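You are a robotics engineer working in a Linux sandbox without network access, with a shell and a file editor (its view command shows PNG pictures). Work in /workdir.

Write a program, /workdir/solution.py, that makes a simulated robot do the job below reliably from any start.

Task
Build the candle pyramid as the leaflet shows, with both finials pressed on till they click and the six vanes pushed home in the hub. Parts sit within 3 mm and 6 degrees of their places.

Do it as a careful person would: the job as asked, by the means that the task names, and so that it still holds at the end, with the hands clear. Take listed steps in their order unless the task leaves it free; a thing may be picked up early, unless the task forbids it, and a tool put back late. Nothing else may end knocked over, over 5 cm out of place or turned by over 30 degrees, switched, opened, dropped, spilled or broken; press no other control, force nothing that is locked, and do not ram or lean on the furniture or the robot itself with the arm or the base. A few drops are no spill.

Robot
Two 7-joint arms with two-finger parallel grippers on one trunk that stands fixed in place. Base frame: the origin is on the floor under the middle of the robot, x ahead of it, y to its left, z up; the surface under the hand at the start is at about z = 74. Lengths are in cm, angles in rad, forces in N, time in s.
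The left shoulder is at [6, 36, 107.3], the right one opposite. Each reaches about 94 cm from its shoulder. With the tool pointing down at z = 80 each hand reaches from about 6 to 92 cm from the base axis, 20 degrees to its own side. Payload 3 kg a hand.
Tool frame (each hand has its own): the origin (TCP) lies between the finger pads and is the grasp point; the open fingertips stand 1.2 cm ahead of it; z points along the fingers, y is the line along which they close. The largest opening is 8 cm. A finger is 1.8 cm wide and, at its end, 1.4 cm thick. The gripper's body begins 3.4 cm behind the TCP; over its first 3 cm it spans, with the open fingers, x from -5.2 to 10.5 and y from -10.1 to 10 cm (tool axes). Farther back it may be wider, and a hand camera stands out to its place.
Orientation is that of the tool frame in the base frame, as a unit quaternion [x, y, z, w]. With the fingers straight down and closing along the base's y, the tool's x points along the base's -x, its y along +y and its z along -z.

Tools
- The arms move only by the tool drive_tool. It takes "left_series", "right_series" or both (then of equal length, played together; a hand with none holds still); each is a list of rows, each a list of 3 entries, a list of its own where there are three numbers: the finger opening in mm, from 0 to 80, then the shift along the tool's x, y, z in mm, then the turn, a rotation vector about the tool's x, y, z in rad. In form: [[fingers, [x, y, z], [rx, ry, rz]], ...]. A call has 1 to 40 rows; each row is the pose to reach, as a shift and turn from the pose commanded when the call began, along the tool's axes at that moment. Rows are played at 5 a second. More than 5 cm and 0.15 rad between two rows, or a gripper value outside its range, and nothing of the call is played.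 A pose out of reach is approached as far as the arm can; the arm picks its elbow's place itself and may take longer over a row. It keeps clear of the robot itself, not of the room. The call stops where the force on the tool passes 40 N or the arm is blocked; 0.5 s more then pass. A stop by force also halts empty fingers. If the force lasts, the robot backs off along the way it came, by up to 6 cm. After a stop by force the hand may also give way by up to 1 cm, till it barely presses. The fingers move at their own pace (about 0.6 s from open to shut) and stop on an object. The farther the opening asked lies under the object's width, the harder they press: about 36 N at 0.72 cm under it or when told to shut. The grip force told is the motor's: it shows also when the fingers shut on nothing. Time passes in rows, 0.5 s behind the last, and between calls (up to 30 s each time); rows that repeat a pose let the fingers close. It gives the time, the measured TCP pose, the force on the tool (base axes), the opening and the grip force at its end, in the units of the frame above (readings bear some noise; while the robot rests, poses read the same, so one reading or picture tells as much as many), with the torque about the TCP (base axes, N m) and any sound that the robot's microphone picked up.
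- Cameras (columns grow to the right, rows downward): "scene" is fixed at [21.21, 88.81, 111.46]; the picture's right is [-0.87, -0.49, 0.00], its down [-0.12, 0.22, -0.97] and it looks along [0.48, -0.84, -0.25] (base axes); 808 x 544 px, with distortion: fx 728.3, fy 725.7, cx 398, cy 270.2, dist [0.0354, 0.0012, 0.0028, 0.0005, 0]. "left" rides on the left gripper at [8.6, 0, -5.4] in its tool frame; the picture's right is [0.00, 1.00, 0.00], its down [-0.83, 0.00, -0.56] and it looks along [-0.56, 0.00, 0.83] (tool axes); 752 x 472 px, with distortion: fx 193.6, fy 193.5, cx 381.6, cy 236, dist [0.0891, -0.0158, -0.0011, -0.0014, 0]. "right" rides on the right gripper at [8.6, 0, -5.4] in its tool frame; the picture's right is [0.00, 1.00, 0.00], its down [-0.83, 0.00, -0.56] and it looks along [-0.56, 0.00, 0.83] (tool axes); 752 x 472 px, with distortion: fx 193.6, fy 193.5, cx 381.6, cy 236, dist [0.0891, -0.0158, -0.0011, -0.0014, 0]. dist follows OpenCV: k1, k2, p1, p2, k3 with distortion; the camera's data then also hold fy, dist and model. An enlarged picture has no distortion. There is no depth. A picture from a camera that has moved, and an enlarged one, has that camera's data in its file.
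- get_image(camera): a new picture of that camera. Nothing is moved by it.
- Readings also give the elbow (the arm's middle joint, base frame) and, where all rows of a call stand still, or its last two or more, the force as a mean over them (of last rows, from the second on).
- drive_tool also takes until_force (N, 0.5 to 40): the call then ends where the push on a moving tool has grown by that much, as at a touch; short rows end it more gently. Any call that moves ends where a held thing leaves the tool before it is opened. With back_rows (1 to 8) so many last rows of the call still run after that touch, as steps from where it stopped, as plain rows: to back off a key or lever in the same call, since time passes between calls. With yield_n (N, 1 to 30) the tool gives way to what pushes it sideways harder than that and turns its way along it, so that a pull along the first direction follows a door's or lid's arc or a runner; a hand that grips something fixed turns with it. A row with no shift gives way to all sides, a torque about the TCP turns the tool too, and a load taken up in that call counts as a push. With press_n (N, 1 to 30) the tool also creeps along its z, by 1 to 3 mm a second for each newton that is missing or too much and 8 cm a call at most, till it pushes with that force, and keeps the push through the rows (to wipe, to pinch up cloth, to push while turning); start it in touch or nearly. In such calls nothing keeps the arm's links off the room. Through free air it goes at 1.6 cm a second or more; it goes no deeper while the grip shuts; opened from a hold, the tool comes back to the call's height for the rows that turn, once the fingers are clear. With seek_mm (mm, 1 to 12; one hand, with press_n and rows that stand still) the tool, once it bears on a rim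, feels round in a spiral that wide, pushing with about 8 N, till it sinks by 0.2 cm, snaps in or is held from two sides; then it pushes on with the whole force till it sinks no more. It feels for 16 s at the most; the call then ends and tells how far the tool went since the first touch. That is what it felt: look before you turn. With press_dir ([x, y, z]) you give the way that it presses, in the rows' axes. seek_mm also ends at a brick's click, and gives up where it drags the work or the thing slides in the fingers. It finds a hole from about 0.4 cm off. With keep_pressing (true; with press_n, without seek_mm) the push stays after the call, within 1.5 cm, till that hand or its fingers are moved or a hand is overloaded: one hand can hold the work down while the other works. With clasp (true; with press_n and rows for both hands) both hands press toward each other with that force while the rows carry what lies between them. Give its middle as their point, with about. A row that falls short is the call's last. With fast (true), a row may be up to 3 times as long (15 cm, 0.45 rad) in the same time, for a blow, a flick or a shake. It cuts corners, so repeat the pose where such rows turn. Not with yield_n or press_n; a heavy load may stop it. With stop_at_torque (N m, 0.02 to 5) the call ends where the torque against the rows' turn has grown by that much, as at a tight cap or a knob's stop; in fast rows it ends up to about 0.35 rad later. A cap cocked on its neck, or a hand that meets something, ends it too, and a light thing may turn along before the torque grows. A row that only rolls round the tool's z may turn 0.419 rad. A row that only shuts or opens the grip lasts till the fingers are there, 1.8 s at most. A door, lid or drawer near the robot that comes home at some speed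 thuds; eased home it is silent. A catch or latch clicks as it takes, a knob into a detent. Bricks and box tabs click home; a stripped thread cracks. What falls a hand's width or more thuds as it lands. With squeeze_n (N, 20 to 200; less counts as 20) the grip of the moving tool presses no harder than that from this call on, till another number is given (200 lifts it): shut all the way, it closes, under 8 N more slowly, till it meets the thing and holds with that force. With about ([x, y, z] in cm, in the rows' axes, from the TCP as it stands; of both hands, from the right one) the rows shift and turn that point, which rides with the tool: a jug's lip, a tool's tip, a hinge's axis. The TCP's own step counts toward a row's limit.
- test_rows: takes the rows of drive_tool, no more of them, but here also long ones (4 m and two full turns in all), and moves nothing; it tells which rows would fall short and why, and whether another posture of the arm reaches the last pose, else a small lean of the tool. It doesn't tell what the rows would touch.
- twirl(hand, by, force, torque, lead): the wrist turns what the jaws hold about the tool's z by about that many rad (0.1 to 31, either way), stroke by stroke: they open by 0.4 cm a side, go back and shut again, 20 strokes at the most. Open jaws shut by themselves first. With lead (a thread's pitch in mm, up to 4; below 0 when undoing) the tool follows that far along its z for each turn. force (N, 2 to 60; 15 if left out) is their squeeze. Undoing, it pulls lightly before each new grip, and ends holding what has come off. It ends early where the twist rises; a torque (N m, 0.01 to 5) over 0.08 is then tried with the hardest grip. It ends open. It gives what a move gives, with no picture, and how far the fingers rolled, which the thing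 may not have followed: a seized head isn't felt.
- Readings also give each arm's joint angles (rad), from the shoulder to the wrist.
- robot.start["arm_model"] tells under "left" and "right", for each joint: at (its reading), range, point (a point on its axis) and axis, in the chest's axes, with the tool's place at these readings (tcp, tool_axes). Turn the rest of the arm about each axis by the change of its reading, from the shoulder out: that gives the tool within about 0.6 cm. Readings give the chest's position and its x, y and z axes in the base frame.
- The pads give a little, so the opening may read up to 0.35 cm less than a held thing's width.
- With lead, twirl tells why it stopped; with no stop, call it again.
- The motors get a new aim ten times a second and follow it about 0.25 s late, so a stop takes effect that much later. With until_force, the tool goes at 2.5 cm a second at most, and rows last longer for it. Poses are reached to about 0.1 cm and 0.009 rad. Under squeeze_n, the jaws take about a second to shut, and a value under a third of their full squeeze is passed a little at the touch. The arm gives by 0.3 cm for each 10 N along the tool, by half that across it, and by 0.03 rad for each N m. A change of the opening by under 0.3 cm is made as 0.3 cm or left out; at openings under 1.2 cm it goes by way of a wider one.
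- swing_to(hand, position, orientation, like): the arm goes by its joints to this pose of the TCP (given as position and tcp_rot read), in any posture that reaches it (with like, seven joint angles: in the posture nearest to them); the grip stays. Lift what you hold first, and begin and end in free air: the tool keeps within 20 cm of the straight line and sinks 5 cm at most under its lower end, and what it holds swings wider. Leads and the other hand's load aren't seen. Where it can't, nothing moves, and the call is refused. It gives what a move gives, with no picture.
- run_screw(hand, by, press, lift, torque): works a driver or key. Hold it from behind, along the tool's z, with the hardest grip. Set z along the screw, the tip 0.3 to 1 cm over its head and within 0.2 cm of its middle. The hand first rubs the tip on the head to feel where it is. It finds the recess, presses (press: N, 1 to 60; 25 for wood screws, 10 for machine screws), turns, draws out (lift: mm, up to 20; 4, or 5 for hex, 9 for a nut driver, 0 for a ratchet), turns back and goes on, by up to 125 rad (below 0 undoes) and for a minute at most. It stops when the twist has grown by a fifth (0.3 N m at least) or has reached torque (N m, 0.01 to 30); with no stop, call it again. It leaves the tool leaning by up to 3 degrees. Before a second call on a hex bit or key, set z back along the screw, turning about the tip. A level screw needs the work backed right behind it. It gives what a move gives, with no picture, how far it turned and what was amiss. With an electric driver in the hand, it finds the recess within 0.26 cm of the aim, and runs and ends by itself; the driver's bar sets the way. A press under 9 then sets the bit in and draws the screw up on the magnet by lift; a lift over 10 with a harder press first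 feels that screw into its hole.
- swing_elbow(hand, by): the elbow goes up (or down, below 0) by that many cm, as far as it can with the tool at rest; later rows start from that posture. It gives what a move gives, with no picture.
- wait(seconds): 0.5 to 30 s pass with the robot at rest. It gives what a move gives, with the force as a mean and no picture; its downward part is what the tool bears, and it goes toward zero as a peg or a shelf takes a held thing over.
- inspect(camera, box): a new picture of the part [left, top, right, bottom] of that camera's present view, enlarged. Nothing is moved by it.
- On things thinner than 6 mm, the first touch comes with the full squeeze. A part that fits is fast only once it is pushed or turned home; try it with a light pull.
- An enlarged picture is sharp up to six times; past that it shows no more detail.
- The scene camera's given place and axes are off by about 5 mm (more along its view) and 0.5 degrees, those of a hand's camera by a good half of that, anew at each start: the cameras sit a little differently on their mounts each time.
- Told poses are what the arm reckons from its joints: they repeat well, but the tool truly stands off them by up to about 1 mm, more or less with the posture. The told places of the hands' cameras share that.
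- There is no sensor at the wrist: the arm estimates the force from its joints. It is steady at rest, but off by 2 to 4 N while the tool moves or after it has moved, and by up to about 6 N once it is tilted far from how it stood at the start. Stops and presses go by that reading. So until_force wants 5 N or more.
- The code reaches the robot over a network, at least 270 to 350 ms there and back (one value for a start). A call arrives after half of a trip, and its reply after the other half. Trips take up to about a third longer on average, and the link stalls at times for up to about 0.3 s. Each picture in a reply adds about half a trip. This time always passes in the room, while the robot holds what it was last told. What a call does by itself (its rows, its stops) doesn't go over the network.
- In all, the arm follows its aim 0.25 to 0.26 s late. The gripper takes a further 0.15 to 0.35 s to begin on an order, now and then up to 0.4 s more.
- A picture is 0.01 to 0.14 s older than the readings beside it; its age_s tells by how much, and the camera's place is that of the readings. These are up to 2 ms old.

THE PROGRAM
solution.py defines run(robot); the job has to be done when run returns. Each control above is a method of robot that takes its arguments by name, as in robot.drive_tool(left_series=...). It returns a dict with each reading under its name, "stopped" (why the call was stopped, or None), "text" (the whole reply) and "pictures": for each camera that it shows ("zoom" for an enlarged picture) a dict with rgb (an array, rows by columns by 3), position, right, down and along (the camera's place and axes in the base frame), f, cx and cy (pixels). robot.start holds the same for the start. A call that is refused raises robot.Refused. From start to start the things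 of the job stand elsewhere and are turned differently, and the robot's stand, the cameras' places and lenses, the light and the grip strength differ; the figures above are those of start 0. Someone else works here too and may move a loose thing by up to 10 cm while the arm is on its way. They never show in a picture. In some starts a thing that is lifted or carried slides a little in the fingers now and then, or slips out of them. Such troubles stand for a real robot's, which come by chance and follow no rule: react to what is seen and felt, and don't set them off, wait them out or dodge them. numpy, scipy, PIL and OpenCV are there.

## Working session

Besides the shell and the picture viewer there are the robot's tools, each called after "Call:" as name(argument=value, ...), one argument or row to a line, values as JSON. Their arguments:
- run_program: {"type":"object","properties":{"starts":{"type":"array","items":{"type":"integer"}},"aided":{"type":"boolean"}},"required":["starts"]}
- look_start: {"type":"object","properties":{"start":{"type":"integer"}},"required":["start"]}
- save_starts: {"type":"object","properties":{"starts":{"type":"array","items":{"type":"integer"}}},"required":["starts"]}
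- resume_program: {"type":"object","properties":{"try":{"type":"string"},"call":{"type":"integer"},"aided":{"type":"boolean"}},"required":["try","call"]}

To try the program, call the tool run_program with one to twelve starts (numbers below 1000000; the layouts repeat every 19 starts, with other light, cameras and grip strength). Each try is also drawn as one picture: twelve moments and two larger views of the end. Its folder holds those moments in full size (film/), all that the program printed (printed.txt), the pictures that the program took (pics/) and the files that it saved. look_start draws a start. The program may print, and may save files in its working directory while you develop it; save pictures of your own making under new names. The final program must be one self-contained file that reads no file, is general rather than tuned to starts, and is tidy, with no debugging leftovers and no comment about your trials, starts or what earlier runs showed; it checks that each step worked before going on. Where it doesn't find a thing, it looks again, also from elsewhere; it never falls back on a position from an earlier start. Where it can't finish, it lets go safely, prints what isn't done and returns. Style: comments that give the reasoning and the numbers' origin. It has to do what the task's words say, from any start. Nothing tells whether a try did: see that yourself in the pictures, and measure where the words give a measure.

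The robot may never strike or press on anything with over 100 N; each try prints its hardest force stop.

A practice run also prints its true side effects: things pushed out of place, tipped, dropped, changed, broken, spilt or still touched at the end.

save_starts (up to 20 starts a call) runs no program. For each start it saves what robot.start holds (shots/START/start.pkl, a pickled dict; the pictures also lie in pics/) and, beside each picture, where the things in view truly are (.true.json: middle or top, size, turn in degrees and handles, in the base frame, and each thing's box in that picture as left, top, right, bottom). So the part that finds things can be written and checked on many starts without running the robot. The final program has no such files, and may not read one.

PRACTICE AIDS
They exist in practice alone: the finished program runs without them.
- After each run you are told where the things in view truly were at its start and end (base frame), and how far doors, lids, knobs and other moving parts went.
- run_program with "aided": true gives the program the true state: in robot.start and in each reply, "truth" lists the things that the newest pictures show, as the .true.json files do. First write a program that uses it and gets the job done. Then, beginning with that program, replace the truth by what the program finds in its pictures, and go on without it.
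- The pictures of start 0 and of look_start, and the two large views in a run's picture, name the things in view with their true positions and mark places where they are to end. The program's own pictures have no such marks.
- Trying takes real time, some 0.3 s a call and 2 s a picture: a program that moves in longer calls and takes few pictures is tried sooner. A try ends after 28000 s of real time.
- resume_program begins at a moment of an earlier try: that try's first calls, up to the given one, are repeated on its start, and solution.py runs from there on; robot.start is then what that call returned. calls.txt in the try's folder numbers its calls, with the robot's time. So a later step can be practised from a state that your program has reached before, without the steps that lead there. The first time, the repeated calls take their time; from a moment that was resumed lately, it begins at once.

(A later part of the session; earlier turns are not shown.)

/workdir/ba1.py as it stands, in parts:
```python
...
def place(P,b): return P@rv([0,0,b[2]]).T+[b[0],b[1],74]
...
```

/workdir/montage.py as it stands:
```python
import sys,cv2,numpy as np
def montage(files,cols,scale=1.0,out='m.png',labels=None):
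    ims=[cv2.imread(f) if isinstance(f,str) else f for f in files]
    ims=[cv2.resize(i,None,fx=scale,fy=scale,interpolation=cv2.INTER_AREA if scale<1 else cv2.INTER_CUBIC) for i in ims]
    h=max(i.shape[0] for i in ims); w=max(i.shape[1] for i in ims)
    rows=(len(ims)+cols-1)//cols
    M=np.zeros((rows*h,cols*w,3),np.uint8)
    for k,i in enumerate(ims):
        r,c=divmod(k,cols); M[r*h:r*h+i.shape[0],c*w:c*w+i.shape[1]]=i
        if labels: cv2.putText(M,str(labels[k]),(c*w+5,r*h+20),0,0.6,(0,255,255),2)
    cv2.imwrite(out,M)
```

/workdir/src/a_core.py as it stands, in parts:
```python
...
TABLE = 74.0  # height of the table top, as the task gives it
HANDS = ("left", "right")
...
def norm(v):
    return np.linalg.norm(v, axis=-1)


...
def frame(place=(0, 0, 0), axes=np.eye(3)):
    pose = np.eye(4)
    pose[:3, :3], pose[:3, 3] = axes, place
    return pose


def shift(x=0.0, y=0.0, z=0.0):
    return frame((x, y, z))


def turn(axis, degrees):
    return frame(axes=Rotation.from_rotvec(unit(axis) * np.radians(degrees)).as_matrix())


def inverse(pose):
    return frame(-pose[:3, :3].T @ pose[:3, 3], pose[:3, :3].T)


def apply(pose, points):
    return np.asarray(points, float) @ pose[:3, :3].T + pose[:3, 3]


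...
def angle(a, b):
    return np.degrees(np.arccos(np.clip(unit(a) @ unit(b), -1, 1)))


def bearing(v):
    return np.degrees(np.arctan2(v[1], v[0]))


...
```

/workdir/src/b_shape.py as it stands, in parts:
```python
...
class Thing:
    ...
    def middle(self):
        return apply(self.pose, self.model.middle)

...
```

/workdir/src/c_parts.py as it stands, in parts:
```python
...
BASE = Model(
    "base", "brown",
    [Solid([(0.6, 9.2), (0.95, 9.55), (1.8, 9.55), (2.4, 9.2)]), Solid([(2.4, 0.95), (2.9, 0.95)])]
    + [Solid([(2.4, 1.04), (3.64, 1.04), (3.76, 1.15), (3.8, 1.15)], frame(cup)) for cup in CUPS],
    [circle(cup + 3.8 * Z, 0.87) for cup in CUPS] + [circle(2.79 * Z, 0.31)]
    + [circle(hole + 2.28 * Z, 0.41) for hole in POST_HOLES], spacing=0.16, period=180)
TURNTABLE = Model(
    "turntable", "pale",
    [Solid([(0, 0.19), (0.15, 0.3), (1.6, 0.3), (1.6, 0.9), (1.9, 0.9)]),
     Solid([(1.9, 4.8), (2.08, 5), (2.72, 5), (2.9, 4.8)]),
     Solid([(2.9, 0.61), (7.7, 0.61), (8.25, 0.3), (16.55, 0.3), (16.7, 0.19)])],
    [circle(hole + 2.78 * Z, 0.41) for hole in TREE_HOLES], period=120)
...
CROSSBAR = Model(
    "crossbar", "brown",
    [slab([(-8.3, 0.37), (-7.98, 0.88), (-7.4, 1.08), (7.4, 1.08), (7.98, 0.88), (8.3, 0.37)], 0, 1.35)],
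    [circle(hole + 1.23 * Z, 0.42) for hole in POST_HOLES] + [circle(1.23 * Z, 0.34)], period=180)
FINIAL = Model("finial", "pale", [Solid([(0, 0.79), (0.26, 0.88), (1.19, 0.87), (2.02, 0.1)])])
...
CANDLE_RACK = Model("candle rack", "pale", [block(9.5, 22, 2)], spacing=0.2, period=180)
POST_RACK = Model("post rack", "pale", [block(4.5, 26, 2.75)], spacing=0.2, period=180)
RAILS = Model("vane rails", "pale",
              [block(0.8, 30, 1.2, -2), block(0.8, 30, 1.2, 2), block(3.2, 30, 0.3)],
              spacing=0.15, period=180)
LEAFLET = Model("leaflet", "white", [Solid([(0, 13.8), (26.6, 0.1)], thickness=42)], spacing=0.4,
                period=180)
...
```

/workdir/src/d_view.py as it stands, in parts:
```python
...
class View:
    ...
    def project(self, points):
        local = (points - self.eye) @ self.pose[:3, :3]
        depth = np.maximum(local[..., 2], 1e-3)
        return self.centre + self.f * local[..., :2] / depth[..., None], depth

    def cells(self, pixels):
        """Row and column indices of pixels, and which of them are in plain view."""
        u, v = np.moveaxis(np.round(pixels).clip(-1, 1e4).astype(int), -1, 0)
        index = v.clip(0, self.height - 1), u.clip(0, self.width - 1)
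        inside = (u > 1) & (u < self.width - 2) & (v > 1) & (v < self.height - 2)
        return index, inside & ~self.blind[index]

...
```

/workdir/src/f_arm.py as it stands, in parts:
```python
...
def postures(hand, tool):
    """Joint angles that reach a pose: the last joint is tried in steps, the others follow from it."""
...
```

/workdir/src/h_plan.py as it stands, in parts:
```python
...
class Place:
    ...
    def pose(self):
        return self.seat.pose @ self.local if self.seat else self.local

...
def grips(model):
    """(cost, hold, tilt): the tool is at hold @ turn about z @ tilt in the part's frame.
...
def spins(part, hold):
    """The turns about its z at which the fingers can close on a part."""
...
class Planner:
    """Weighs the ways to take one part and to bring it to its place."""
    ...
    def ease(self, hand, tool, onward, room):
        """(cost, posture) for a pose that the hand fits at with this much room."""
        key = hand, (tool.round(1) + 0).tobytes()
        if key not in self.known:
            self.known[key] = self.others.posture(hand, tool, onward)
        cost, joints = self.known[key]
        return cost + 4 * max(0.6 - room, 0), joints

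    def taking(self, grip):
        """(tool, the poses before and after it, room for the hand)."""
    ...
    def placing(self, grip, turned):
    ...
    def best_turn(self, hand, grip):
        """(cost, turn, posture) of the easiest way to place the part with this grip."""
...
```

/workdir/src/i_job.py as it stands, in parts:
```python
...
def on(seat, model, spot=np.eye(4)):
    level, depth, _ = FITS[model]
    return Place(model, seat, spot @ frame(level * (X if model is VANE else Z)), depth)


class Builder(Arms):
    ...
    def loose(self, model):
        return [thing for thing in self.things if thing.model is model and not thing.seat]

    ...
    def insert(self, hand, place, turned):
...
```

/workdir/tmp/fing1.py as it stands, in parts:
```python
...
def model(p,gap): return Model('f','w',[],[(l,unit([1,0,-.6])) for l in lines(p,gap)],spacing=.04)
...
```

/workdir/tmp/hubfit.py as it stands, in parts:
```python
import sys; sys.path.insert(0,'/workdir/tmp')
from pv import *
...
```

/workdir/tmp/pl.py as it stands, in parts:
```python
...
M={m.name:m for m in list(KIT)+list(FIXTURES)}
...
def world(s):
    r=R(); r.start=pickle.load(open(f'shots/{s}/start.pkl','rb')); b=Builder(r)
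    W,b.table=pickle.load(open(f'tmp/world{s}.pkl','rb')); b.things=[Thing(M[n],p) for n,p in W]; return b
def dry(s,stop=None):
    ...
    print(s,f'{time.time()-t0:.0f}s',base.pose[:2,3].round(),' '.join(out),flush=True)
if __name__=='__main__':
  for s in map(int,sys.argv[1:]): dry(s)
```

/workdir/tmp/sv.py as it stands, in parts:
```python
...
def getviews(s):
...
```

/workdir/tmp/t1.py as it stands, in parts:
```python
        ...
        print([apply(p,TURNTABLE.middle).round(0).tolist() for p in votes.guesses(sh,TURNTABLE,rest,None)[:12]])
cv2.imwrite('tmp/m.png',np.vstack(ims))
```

View /workdir/start0/pics/000_scene.png

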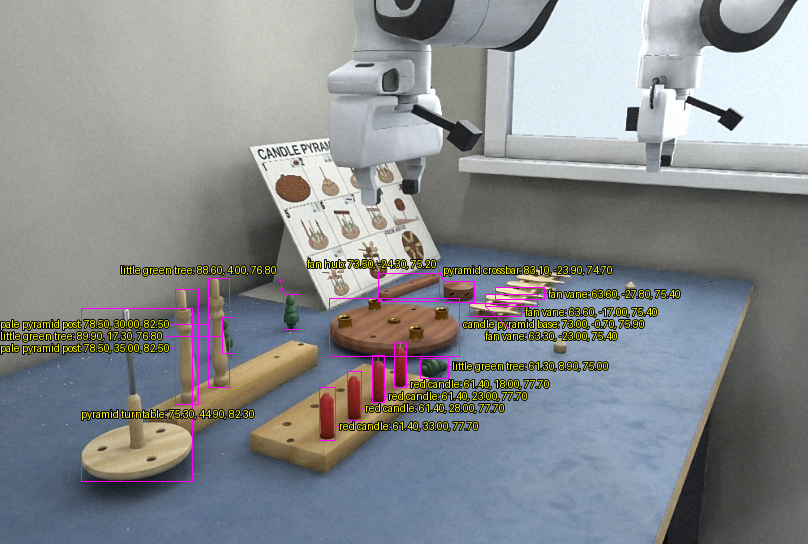

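```bash
cd /workdir; ls; ls runs; ls tmp | head -100; cat dev.py | head -30; cat runs/011_start3/printed.txt | tail -20; python3 - <<'E'
import json
d=json.load(open('shots/0/pics/000_scene.true.json')) if __import__('os').path.exists('shots/0/pics/000_scene.true.json') else None
print(d)
E
```

```text
__pycache__
ba1.py
build.sh
dev.py
devtail.py
dv.py
e1.py
e2.py
e3.py
e4.py
e5.py
e6.py
kin0.py
kin1.py
lib0.py
mkres.py
montage.py
pics
rect.py
runs
shots
solution.py
src
start0
tmp
002_start4
003_start0
004_start8
005_start3
006_start4
007_start13
007_start15
007_start16
007_start3
007_start6
007_start8
008_start0
008_start1
008_start10
008_start12
008_start14
008_start17
008_start18
008_start2
008_start4
008_start5
008_start7
008_start9
009_start3
010_start3
011_start3
012_start3
013_start3
014_start3
015_start3
016_start3
017_start3
a.png
b.png
ba1.pkl
ba2.pkl
ba2.py
c.png
candle.png
col.py
d.png
e.png
fing0.py
fing1.pkl
fing1.py
fing2.py
fing2reading.pkl
fing2told.pkl
finial.png
g1.py
g2.py
g3.py
g4.py
geo.py
h40.png
h70.png
hub.png
hubfit.py
m.png
m2.png
o1.txt
o2.txt
pl.py
plall.sh
post.png
pv.py
q1.py
q2.py
q3.py
q4.py
q5.py
r2.py
res.py
sv.py
svall.out
svall.sh
t.py
t1.py
tree.png
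tt.png
world0.pkl
world1.pkl
world10.pkl
world12.pkl
world13.pkl
world14.pkl
world15.pkl
world16.pkl
world17.pkl
world18.pkl
world2.pkl
world3.pkl
world4.pkl
world5.pkl
world6.pkl
world7.pkl
world8.pkl
world9.pkl
x1.py
import pickle, json, glob, os, time, sys
os.chdir('/workdir')
for _f in sorted(glob.glob('/workdir/src/*.py')):
    exec(compile(open(_f).read(),_f,'exec'))
from montage import montage
np.set_printoptions(precision=3,suppress=True,linewidth=200)
def campose(p):
    u,_,vt=np.linalg.svd(np.c_[p['right'],p['down'],p['along']]); return frame(p['position'],u@vt)
NOM=frame((8.6,0,-5.4),np.c_[Y,unit([-.8275,0,-.5615]),unit([-.5615,0,.8275])])
def load_run(d):
    L=pickle.load(open(d+'/log.pkl','rb')); files=sorted(glob.glob(d+'/pics/*_zoom.png')); out=[]; st={}
    for n,k,r in L:
        st.update(r)
        if n=='inspect':
            f=files[len(out)]; p=dict(r['pictures']['zoom']); p['rgb']=cv2.imread(f)[...,::-1].copy(); h=k['camera']
            o=dict(file=f,pic=p,hand=h,told=campose(p),truth=st.get('truth'))
            for g in HANDS:
                if g+'_position' in st: o[g]=frame(st[g+'_position'],Rotation.from_quat(st[g+'_tcp_rot']).as_matrix()); o[g+'gap']=st[g+'_finger_gap']; o[g+'q']=np.array(st[g+'_joint angles'])
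            if h in o: o['tool']=o[h]; o['gap']=o[h+'gap']
            out.append(o)
    return out
def handmask(v,tool,gap):
    m=np.zeros(v.blind.shape,np.uint8)
    for s in (1,-1):
        g=gap/2
        for pts in ([(x,s*y,z) for x in(-1,1) for y in (g-.05,g+1.55) for z in (-.6,1.3)],[(x,s*y,z) for x in(-1.15,1.15) for y,z in ((g+.8,-.5),(g+1.6,-.5),(g+2.8,-2.3),(g+2.8,-3.5),(g+.9,-3.5))],[(x,s*y,z) for x in(-1.95,1.95) for y in (0,10) for z in (-3.3,-6)]):
            cv2.fillConvexPoly(m,cv2.convexHull(v.project(apply(tool,pts))[0].clip(-2e4,2e4).astype(np.int32)),1)
    return m>0
def overlay(v,things,others=(),k=1,crop=None,found=True,reach=0.1):
    im=cv2.resize(v.rgb[...,::-1],None,fx=k,fy=k,interpolation=cv2.INTER_CUBIC); allp=[]
Not done: no way for two hands to fit the next vane
{'time_s': 0.0, 'things': [{'name': 'candle pyramid base', 'centre': [73.0, -0.7, 75.9], 'size': [19.0, 19.0, 3.8], 'yaw': 95.0, 'tilt': 0, 'foot_top_z': [74.0, 77.8], 'box': [329, 298, 459, 356]}, {'name': 'pyramid turntable', 'centre': [75.3, 44.9, 82.3], 'size': [10.0, 10.0, 16.7], 'yaw': -111.0, 'tilt': 0, 'foot_top_z': [74.0, 90.7], 'box': [81, 308, 192, 481]}, {'name': 'little green tree', 'centre': [61.3, 8.9, 75.0], 'size': [2.4, 2.4, 5.6], 'yaw': 130.0, 'tilt': 103, 'foot_top_z': [72.9, 77.0], 'box': [420, 358, 448, 378]}, {'name': 'little green tree', 'centre': [88.6, 4.0, 76.8], 'size': [2.4, 2.4, 5.6], 'yaw': 38.0, 'tilt': 0, 'foot_top_z': [74.0, 79.6], 'box': [283, 294, 299, 329]}, {'name': 'little green tree', 'centre': [89.9, 17.3, 76.8], 'size': [2.4, 2.4, 5.6], 'yaw': 99.0, 'tilt': 0, 'foot_top_z': [74.0, 79.6], 'box': [222, 317, 233, 353]}, {'name': 'red candle', 'centre': [61.4, 33.0, 77.7], 'size': [1.4, 1.4, 5.8], 'yaw': -90.0, 'tilt': 0, 'foot_top_z': [74.8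, 80.6], 'box': [319, 387, 335, 440]}, {'name': 'red candle', 'centre': [61.4, 28.0, 77.7], 'size': [1.4, 1.4, 5.8], 'yaw': -90.0, 'tilt': 0, 'foot_top_z': [74.8, 80.6], 'box': [347, 371, 361, 420]}, {'name': 'red candle', 'centre': [61.4, 23.0, 77.7], 'size': [1.4, 1.4, 5.8], 'yaw': -90.0, 'tilt': 0, 'foot_top_z': [74.8, 80.6], 'box': [372, 355, 384, 402]}, {'name': 'red candle', 'centre': [61.4, 18.0, 77.7], 'size': [1.4, 1.4, 5.8], 'yaw': -90.0, 'tilt': 0, 'foot_top_z': [74.8, 80.6], 'box': [394, 342, 406, 387]}, {'name': 'pale pyramid post', 'centre': [78.5, 30.0, 82.5], 'size': [1.8, 1.8, 14.1], 'yaw': -90.0, 'tilt': 0, 'foot_top_z': [75.5, 89.6], 'box': [208, 278, 229, 387]}, {'name': 'pale pyramid post', 'centre': [78.5, 35.0, 82.5], 'size': [1.8, 1.8, 14.1], 'yaw': -90.0, 'tilt': 0, 'foot_top_z': [75.5, 89.6], 'box': [175, 289, 198, 404]}, {'name': 'pyramid crossbar', 'centre': [83.1, -23.9, 74.7], 'size': [16.6, 2.2, 1.4], 'yaw': 81.0, 'tilt': 0, 'foot_top_z': [74.0, 75.4], 'box': [378, 273, 439, 301]}, {'name': 'fan hub', 'centre': [73.5, -24.3, 75.2], 'size': [5.3, 5.4, 2.4], 'yaw': -92.0, 'tilt': 0, 'foot_top_z': [74.0, 76.4], 'box': [443, 281, 474, 302]}, {'name': 'fan vane', 'centre': [63.6, -17.0, 75.4], 'size': [9.0, 2.9, 0.3], 'yaw': -6.0, 'tilt': 0, 'foot_top_z': [75.2, 75.5], 'box': [469, 303, 521, 316]}, {'name': 'fan vane', 'centre': [63.3, -23.0, 75.4], 'size': [9.0, 2.9, 0.3], 'yaw': 0.0, 'tilt': 0, 'foot_top_z': [75.2, 75.5], 'box': [485, 294, 537, 306]}, {'name': 'fan vane', 'centre': [63.6, -27.8, 75.4], 'size': [9.0, 2.9, 0.3], 'yaw': -5.0, 'tilt': 0, 'foot_top_z': [75.2, 75.5], 'box': [495, 287, 544, 299]}]}
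```

```bash
cd /workdir; export OMP_NUM_THREADS=1; cat > tmp/map.py <<'E'
import sys; sys.path.insert(0,'/workdir/tmp')
from pl import *
COL={'brown':(40,70,140),'pale':(120,190,230),'green':(40,140,40),'red':(40,40,220),'white':(200,200,200)}
def draw(b,title,k=3.2,extra=()):
    im=np.full((int(75*k),int(120*k),3),90,np.uint8)
    px=lambda P:np.round(np.c_[(60-P[:,1])*k,(100-P[:,0])*k]).astype(int)
    (a,c)=px(b.table); cv2.rectangle(im,tuple(a.tolist()),tuple(c.tolist()),(150,110,70),-1)
    for t in sorted(b.things,key=lambda t:t.middle[2] if t.model is not LEAFLET else 0):
        col=COL[t.model.colour] if t.model not in (CANDLE_RACK,POST_RACK,RAILS) else (90,140,160)
        for q in px(t.skin): 
            if 0<=q[0]<im.shape[1] and 0<=q[1]<im.shape[0]: im[q[1],q[0]]=col
    for P in extra:
        for q in px(P):
            if 0<=q[0]<im.shape[1] and 0<=q[1]<im.shape[0]: im[q[1],q[0]]=(255,0,255)
    cv2.putText(im,title,(3,im.shape[0]-6),0,.5,(255,255,255),1)
    return im
if __name__=='__main__':
    ims=[draw(world(int(s)),s) for s in sys.argv[1:]]
    while len(ims)%3: ims.append(ims[0]*0)
    cv2.imwrite('tmp/m.png',np.vstack([np.hstack(ims[i:i+3]) for i in range(0,len(ims),3)]))
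E
python3 tmp/map.py 0 1 2 3 4 5 6 7 8 9 10 12 13 14 15 16 17 18
```

```text
(no output)
```

View /workdir/tmp/m.png

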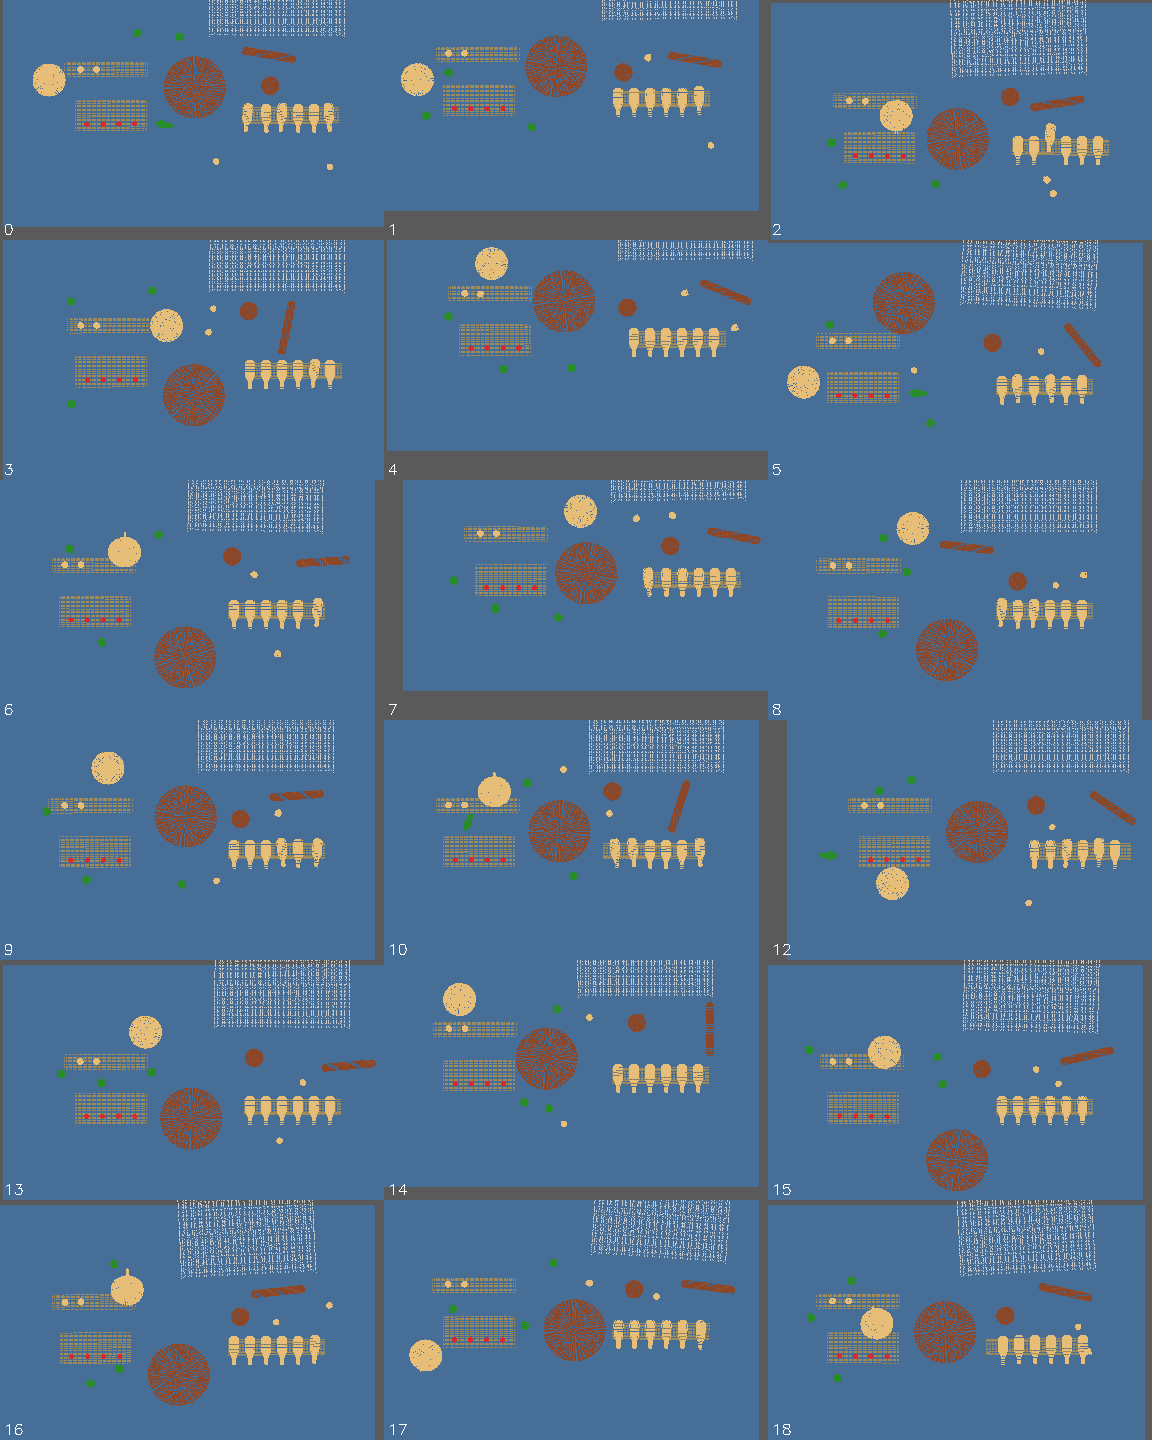

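```bash
cd /workdir; export OMP_NUM_THREADS=1; cat > tmp/t.py <<'E'
import sys; sys.path.insert(0,'/workdir/tmp')
from pl import *
for s in range(19):
    T={}
    for f in glob.glob(f'shots/{s}/pics/*.true.json'):
        for t in json.load(open(f))['things']: T[(t['name'],tuple(t['centre']))]=t
    odd=[f"{t['name'].split()[-1]}{t['centre']}t{t['tilt']}" for t in T.values() if t['tilt']>3 and 'leaf' not in t['name']]
    mine=[]
    if s!=11:
        b=world(s); mine=[f"{t.model.name}{t.middle.round(1)}t{angle(t.pose[:3,2],Z):.0f}" for t in b.things if angle(t.pose[:3,2],Z)>3 and t.model is not TURNTABLE]
    print(s,'TRUE',*[o for o in odd if 'turnt' not in o],'| MINE',*mine)
E
python3 tmp/t.py; grep -h -i -A12 'truly\|true' runs/011_start3/*.txt | head -40; ls runs/011_start3 | head -20
```

```text
0 TRUE tree[61.3, 8.9, 75.0]t103 | MINE tree[61.2  8.7 75.1]t104
1 TRUE | MINE finial[ 82.3 -22.4  74.4]t82
2 TRUE vane[57.2, -28.0, 75.2]t14 | MINE vane[ 57.2 -28.   75. ]t10 finial[ 44.1 -26.8  74.5]t92 finial[ 39.9 -29.   74.6]t131
3 TRUE | MINE
4 TRUE | MINE vane[ 68.2 -42.9  75.5]t6 finial[ 72.6 -49.3  75. ]t88 finial[ 83.5 -33.7  74.4]t91
5 TRUE tree[52.1, 13.3, 75.0]t103 | MINE tree[52.2 13.2 74.8]t102
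6 TRUE | MINE finial[ 46.  -26.6  74.6]t88 finial[ 70.4 -19.4  74.5]t87
7 TRUE | MINE finial[ 88.  -18.5  74.2]t97 finial[ 89.  -30.2  74.4]t140
8 TRUE | MINE finial[ 70.5 -38.3  74.3]t89
9 TRUE | MINE finial[ 71.2 -26.9  74.5]t80
10 TRUE tree[68.3, 33.8, 75.0]t103 | MINE tree[68.3 33.7 74.9]t103
11 TRUE | MINE
12 TRUE tree[57.8, 41.2, 75.0]t103 | MINE tree[57.8 41.3 74.9]t103
13 TRUE | MINE
14 TRUE | MINE
15 TRUE | MINE
16 TRUE | MINE
17 TRUE | MINE finial[74.3 -4.2 74.4]t84
18 TRUE | MINE finial[ 52.7 -39.7  74.5]t92
calls.txt
dev.txt
film
film.png
o001.jpg
o001.pkl
o002.jpg
o002.pkl
o003.jpg
o003.pkl
o004.jpg
o004.pkl
o005.jpg
o005.pkl
o006.jpg
o006.pkl
o007.jpg
o007.pkl
o008.jpg
o008.pkl
```

```bash
cd /workdir; export OMP_NUM_THREADS=1; cat > tmp/t.py <<'E'
import sys; sys.path.insert(0,'/workdir/tmp')
from pl import *
for s in range(19):
    T={}
    for f in glob.glob(f'shots/{s}/pics/*.true.json'):
        for t in json.load(open(f))['things']: T[(t['name'],tuple(t['centre']))]=t
    for d in glob.glob(f'runs/00[78]_start{s}'):
        for n,k,r in pickle.load(open(d+'/log.pkl','rb')):
            for t in r.get('truth') or []: 
                if isinstance(t,dict): T[(t['name'],tuple(t['centre']))]=t
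    odd=[f"{t['centre']}t{t['tilt']}" for t in T.values() if 'finial' in t['name']]
    mine=[]
    if s!=11:
        b=world(s); mine=[f"{t.middle.round(1)}t{angle(t.pose[:3,2],Z):.0f}" for t in b.things if t.model is FINIAL]
    print(s,'TRUE',*odd,'| MINE',*mine)
print({t['name'] for t in T.values()})
E
python3 tmp/t.py; cat tmp/sv.py
```

```text
0 TRUE | MINE [49.7 -7.4 75. ]t0 [ 48. -43.  75.]t0
1 TRUE | MINE [ 54.7 -42.   75. ]t0 [ 82.3 -22.4  74.4]t82
2 TRUE | MINE [ 44.1 -26.8  74.5]t92 [ 39.9 -29.   74.6]t131
3 TRUE | MINE [71.3 -5.  75. ]t0 [78.7 -6.5 75. ]t0
4 TRUE | MINE [ 72.6 -49.3  75. ]t88 [ 83.5 -33.7  74.4]t91
5 TRUE | MINE [59.5 14.5 75. ]t0 [ 65.3 -25.2  75. ]t0
6 TRUE | MINE [ 46.  -26.6  74.6]t88 [ 70.4 -19.4  74.5]t87
7 TRUE | MINE [ 88.  -18.5  74.2]t97 [ 89.  -30.2  74.4]t140
8 TRUE | MINE [ 67.3 -29.8  75. ]t0 [ 70.5 -38.3  74.3]t89
9 TRUE | MINE [49.9 -7.5 75. ]t0 [ 71.2 -26.9  74.5]t80
10 TRUE | MINE [ 70.9 -10.3  75. ]t0 [84.7  4.1 75. ]t0
11 TRUE | MINE
12 TRUE | MINE [ 43.  -21.3  75. ]t0 [ 66.7 -28.7  75. ]t0
13 TRUE | MINE [ 43.7 -27.2  75. ]t0 [ 61.9 -34.5  75. ]t0
14 TRUE | MINE [48.9  3.9 75. ]t0 [82.2 -4.  75. ]t0
15 TRUE | MINE [ 61.4 -30.7  75. ]t0 [ 65.9 -23.6  75. ]t0
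16 TRUE | MINE [ 62.  -26.1  75. ]t0 [ 67.2 -42.8  75. ]t0
17 TRUE | MINE [ 70. -25.  75.]t0 [74.3 -4.2 74.4]t84
18 TRUE | MINE [ 60.5 -36.7  75. ]t0 [ 52.7 -39.7  74.5]t92
{'pyramid turntable', 'little green tree', 'pyramid crossbar', 'fan vane', 'red candle', 'candle pyramid base', 'pale pyramid post', 'fan hub'}
import sys; sys.path.insert(0,'/workdir')
from dev import *
def fingers(gap):
    L=[]
    for s in (1,-1):
        for a,b in (((.835,.947,.89),(.835,.947,-.36)),((.835,1.442,.84),(.835,1.442,-.31)),((.835,.15,1.05),(.835,1.1,1.05)),((.7,.803,-.51),(-.75,.803,-.51)),((-.835,.1,-.51),(-.835,.6,-.51)),((.94,1.578,-.66),(.94,2.444,-1.96)),((.94,2.555,-2.26),(.94,2.555,-2.96)),((-.99,.884,-.61),(-.99,1.436,-1.66))):
            L.append((np.array([a,b])+(0,gap/2,0))*(1,s,1))
    L.append(np.array([(1.35,-5,-3.345),(1.35,5,-3.345)]))
    return Model('f','w',[],[(l,unit([1,0,-.6])) for l in L],spacing=.04)
F8=fingers(7.99)
NAME={'base':BASE,'turntable':TURNTABLE,'tree':TREE,'candle':CANDLE,'post':POST,'crossbar':CROSSBAR,'hub':HUB,'vane':VANE}
def getviews(s):
    d=glob.glob(f'runs/00[78]_start{s}')[0]; sh=[x for x in load_run(d) if x['pic']['f']<300]; views=[]; T={}
    for h in HANDS:
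        xs=[x for x in sh if x['hand']==h]; vs=[View(x['pic'],NOM) for x in xs]
        t=Thing(F8,np.eye(4)); slide(t,vs[:3],(.9,.7,.9),.15); fit(t,vs,(.5,.5,.5,.3,.3,.3),.2); M=inverse(t.pose)@NOM; vs=[]
        for x in xs:
            tool=x['told']@inverse(NOM); v=View(x['pic'],tool@M); v.blind=handmask(v,tool,8.); vs.append(v)
        tc=table_chroma(vs)
        for v in vs: v.colours=classify(v,tc)
        views+=vs
    for x in sh[::-1]:
        for t in x['truth']:
            if not any(u['name']==t['name'] and norm(np.subtract(u['centre'],t['centre']))<2.5 for u in T.values()): T[len(T)]=t
    return views,list(T.values())
if __name__=='__main__':
  for s in map(int,sys.argv[1:]):
    views,truth=getviews(s); t0=time.time(); votes=Votes(views); things=[]; out=[]
    find_all(votes,things)
    for m in list(KIT)+list(FIXTURES):
        f=[t for t in things if t.model is m]; n=KIT.get(m,1)
        if len(f)<n: out.append(f'MISSING {m.name} {len(f)}/{n};')
        if f and m in KIT and min(t.merit for t in f)<.5: out.append(f'{m.name} {min(t.merit for t in f):.2f}')
    for t in truth:
        m=NAME[t['name'].split()[-1]]; c=[u for u in things if u.model is m]
        mid=lambda u: apply(u.pose,m.middle if m is not BASE else 1.9*Z)
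        if not c: continue
        u=min(c,key=lambda u:norm(mid(u)-t['centre'])); e=norm(mid(u)-t['centre']); tl=angle(u.pose[:3,2],Z)-t['tilt']
        ye=(bearing(u.pose[:3,0])-t['yaw']+m.period/2)%m.period-m.period/2 if m in(BASE,CROSSBAR,VANE) else 0
        if e>.45 or abs(tl)>6 or abs(ye)>4: out.append(f"OFF {m.name} e={e:.1f} t{tl:.0f} y{ye:.0f};")
    c0=min([t['centre'] for t in truth if 'candle'==t['name'].split()[-1]],key=lambda c:c[1])
    for m,d in ((CANDLE_RACK,(2.6,7.5)),(POST_RACK,(17.1,9)),(RAILS,(2.8,-48.5)),(LEAFLET,(41.4,-44.5))):
        for t in things:
            if t.model is m:
                e=t.pose[:2,3]-c0[:2]-d; y=(bearing(t.pose[:3,0])+90)%180-90
                if norm(e)>(9 if m is LEAFLET else 1.4) or abs(y)>(6 if m is LEAFLET else 2): out.append(f'{m.name}{e.round(1)}{y:.0f}')
    print(s,f'{time.time()-t0:.0f}s',' '.join(out),'| fin',[t.pose[:2,3].round().astype(int).tolist() for t in things if t.model is FINIAL],flush=True)
    pickle.dump(([(t.model.name,t.pose) for t in things],votes.table),open(f'tmp/world{s}.pkl','wb'))
    if len(sys.argv)==2: montage([overlay(v,things,things,found=False) for v in (views[2],views[7],views[1],views[8])],2,1,'tmp/m.png')
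```

```bash
cd /workdir; export OMP_NUM_THREADS=1; cat > tmp/t.py <<'E'
import sys; sys.path.insert(0,'/workdir/tmp')
from pl import *
from sv import getviews
rows=[]
for s in (1,2,4,6,7,8,9,17,18):
    b=world(s); views,_=getviews(s)
    for t in b.things:
        if t.model is FINIAL and angle(t.pose[:3,2],Z)>3:
            vs=[v for v in views if v.cells(v.project(t.middle)[0])[1]]
            vs=sorted(vs,key=lambda v:norm(v.eye-t.middle))[:4]; r=[]
            for v in vs:
                u,w=np.round(v.project(t.middle)[0]).astype(int); im=cv2.copyMakeBorder(v.rgb[...,::-1],20,20,20,20,0)
                r.append(cv2.resize(im[w+6:w+34,u+6:u+34],(112,112),interpolation=cv2.INTER_CUBIC))
            while len(r)<4: r.append(r[0]*0)
            r=np.hstack(r); cv2.putText(r,f'{s}',(2,14),0,.5,(0,0,255),1); rows.append(r)
while len(rows)%2: rows.append(rows[0]*0)
cv2.imwrite('tmp/m.png',np.vstack([np.hstack(rows[i:i+2]) for i in range(0,len(rows),2)]))
E
python3 tmp/t.py
```

```text
(no output)
```

View /workdir/tmp/m.png

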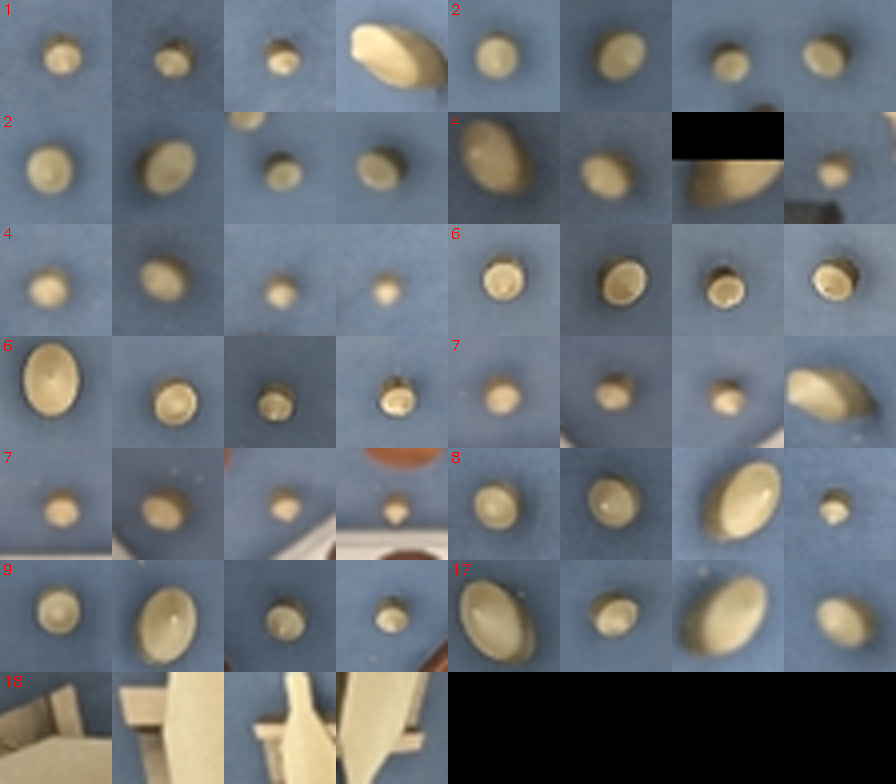

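```bash
cd /workdir; export OMP_NUM_THREADS=1; cat > tmp/t.py <<'E'
import sys; sys.path.insert(0,'/workdir/tmp')
from pl import *
def why(b,part,place,top=6):
    P=Planner(b,part,place); rows=[]
    for cost,hold,tilt in grips(part.model):
        for spun in spins(part,hold):
            grip=frame(hold)@turn(Z,spun)@tilt; tool,onward,room=P.taking(grip)
            if room<-3: continue
            pr=max(P.placing(grip,t)[2] for t in place.turns)
            rows.append((min(room,pr),room,pr,hold,spun,round(np.degrees(np.arctan2(tilt[2,0],-tilt[2,2]))),cost,grip,tool,onward))
    rows.sort(key=lambda r:-r[0]); print(part.model.name,part.middle.round(1),'n ok',sum(r[0]>0 for r in rows))
    for r in rows[:top]:
        print('   take %.2f place %.2f'%r[1:3],r[3],r[4],'pitch',r[5],'c%.1f'%r[6],*[f"{h[0]} here {P.ease(h,r[8],r[9],1)[0]:.0f} n{len(postures(h,r[8]))} there {P.best_turn(h,r[7])[0]:.0f}" for h in HANDS])
if __name__=='__main__':
  m=M[sys.argv[1]]
  for s in map(int,sys.argv[2:]):
    try: dry(s,stop=m)
    except Trouble as e: print(s,end=' '); why(*e.args,top=3 if m is not CROSSBAR else 1)
E
(python3 tmp/t.py tree 0 5 10 12 > tmp/o1.txt &  python3 - > tmp/o2.txt <<'E'
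import sys; sys.path.insert(0,'/workdir/tmp')
from t import *
for s in (0,1,2,4,8,9,14,15,16,17,18):
    b=world(s); c=b.loose(CROSSBAR)[0]; L=[t for t in b.things if t.model is LEAFLET][0]
    base=b.loose(BASE)[0]; base.pose=shift(50,0,TABLE)
    print(s,'leaflet dist',apply(inverse(L.pose),c.middle).round(1),round(bearing((inverse(L.pose)@c.pose)[:3,0])),end=' '); why(b,c,on(base,CROSSBAR),1)
E
wait); cat tmp/o1.txt tmp/o2.txt
```

```text
0 tree [61.2  8.7 75.1] n ok 0
   take -0.32 place -0.29 [0.   0.   3.65] 0 pitch 82 c6.2 l here inf n52 there inf r here 3 n74 there inf
   take -0.41 place -0.36 [0.  0.  2.3] 0 pitch 75 c5.4 l here inf n46 there inf r here 3 n87 there inf
   take -0.50 place -0.36 [0.  0.  2.3] 340 pitch 75 c5.4 l here 6 n44 there inf r here 3 n55 there inf
5 tree [52.2 13.2 74.8] n ok 0
   take -0.91 place -0.29 [0.   0.   3.65] 20 pitch 82 c6.2 l here 2 n108 there inf r here 2 n228 there inf
   take -0.82 place -0.92 [0.   0.   3.65] 0 pitch 90 c6.5 l here 4 n75 there inf r here 4 n79 there inf
   take -0.84 place -0.92 [0.   0.   3.65] 20 pitch 90 c6.5 l here 2 n197 there inf r here 3 n111 there inf
10 tree [68.3 33.7 74.9] n ok 0
   take -1.61 place 1.39 [0.   0.   3.65] 180 pitch -45 c3.7 l here inf n0 there 6 r here inf n0 there 3
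   take -1.67 place 1.39 [0.   0.   3.65] 180 pitch -45 c4.7 l here inf n0 there 5 r here inf n0 there 3
   take -1.73 place -0.09 [0.   0.   3.65] 200 pitch -60 c5.3 l here inf n45 there inf r here inf n0 there inf
12 tree [57.8 41.3 74.9] n ok 0
   take 0.01 place -0.05 [0.  0.  2.3] 180 pitch -53 c4.5 l here 2 n106 there inf r here inf n0 there inf
   take -0.05 place 0.37 [0.   0.   3.65] 0 pitch 75 c5.9 l here 2 n117 there 3 r here inf n0 there 4
   take -0.11 place -0.09 [0.   0.   3.65] 180 pitch -60 c5.3 l here 2 n113 there inf r here inf n0 there inf
0 leaflet dist [-19.5   2.5   0.7] 81 crossbar [ 83.  -23.9  74.7] n ok 0
   take -0.91 place 5.00 [-2.8   0.    1.05] 0 pitch -15 c1.1 l here inf n0 there 1 r here 3 n52 there 1
1 leaflet dist [-26.2  -7.8   0.7] 80 crossbar [ 81.5 -37.   74.7] n ok 7
   take 0.03 place 5.00 [2.8  0.   1.05] 0 pitch 0 c0.0 l here inf n0 there 1 r here 3 n48 there 1
2 leaflet dist [-22.7 -11.4   0.7] 98 crossbar [ 67.8 -30.2  74.7] n ok 8
   take 0.03 place 5.00 [2.8  0.   1.05] 0 pitch 0 c0.0 l here inf n0 there 1 r here 2 n91 there 1
4 leaflet dist [-23.8 -12.5   0.7] 67 crossbar [ 83.8 -46.6  74.7] n ok 4
   take 0.03 place 5.00 [2.8  0.   1.05] 0 pitch 0 c0.0 l here inf n0 there 1 r here 5 n24 there 1
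8 leaflet dist [-18.3  19.4   0.7] 83 crossbar [79.1 -2.  74.7] n ok 0
   take -0.30 place 5.00 [2.8  0.   1.05] 0 pitch 30 c1.2 l here inf n18 there 1 r here inf n0 there 1
9 leaflet dist [-21.1  -9.5   0.7] 94 crossbar [ 76.5 -32.5  74.7] n ok 0
   take -0.30 place 5.00 [2.8  0.   1.05] 180 pitch -15 c0.6 l here inf n0 there 1 r here 3 n58 there 1
14 leaflet dist [-23.9 -20.2   0.7] 0 crossbar [ 78.5 -41.7  74.7] n ok 0
   take -1.81 place 5.00 [2.8  0.   1.05] 180 pitch -30 c1.2 l here inf n0 there 2 r here inf n0 there 2
15 leaflet dist [-20.7 -17.9   0.7] 105 crossbar [ 70.2 -39.5  74.7] n ok 0
   take -0.17 place 5.00 [2.8  0.   1.05] 180 pitch -15 c0.6 l here inf n0 there 1 r here 2 n84 there 1
16 leaflet dist [-19.3  -8.9   0.7] 93 crossbar [ 71.5 -26.8  74.7] n ok 0
   take -1.14 place 5.00 [-2.8   0.    1.05] 0 pitch 30 c1.7 l here inf n0 there 1 r here 3 n90 there 1
17 leaflet dist [-21.5 -16.1   0.7] 86 crossbar [ 73.  -41.1  74.7] n ok 1
   take 0.00 place 5.00 [-2.8   0.    1.05] 180 pitch 0 c0.5 l here inf n0 there 1 r here inf n66 there 1
18 leaflet dist [-20.2 -11.3   0.7] 74 crossbar [ 71.3 -32.8  74.7] n ok 0
   take -0.25 place 5.00 [-2.8   0.    1.05] 0 pitch -15 c1.1 l here inf n0 there 1 r here 3 n99 there 1
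```

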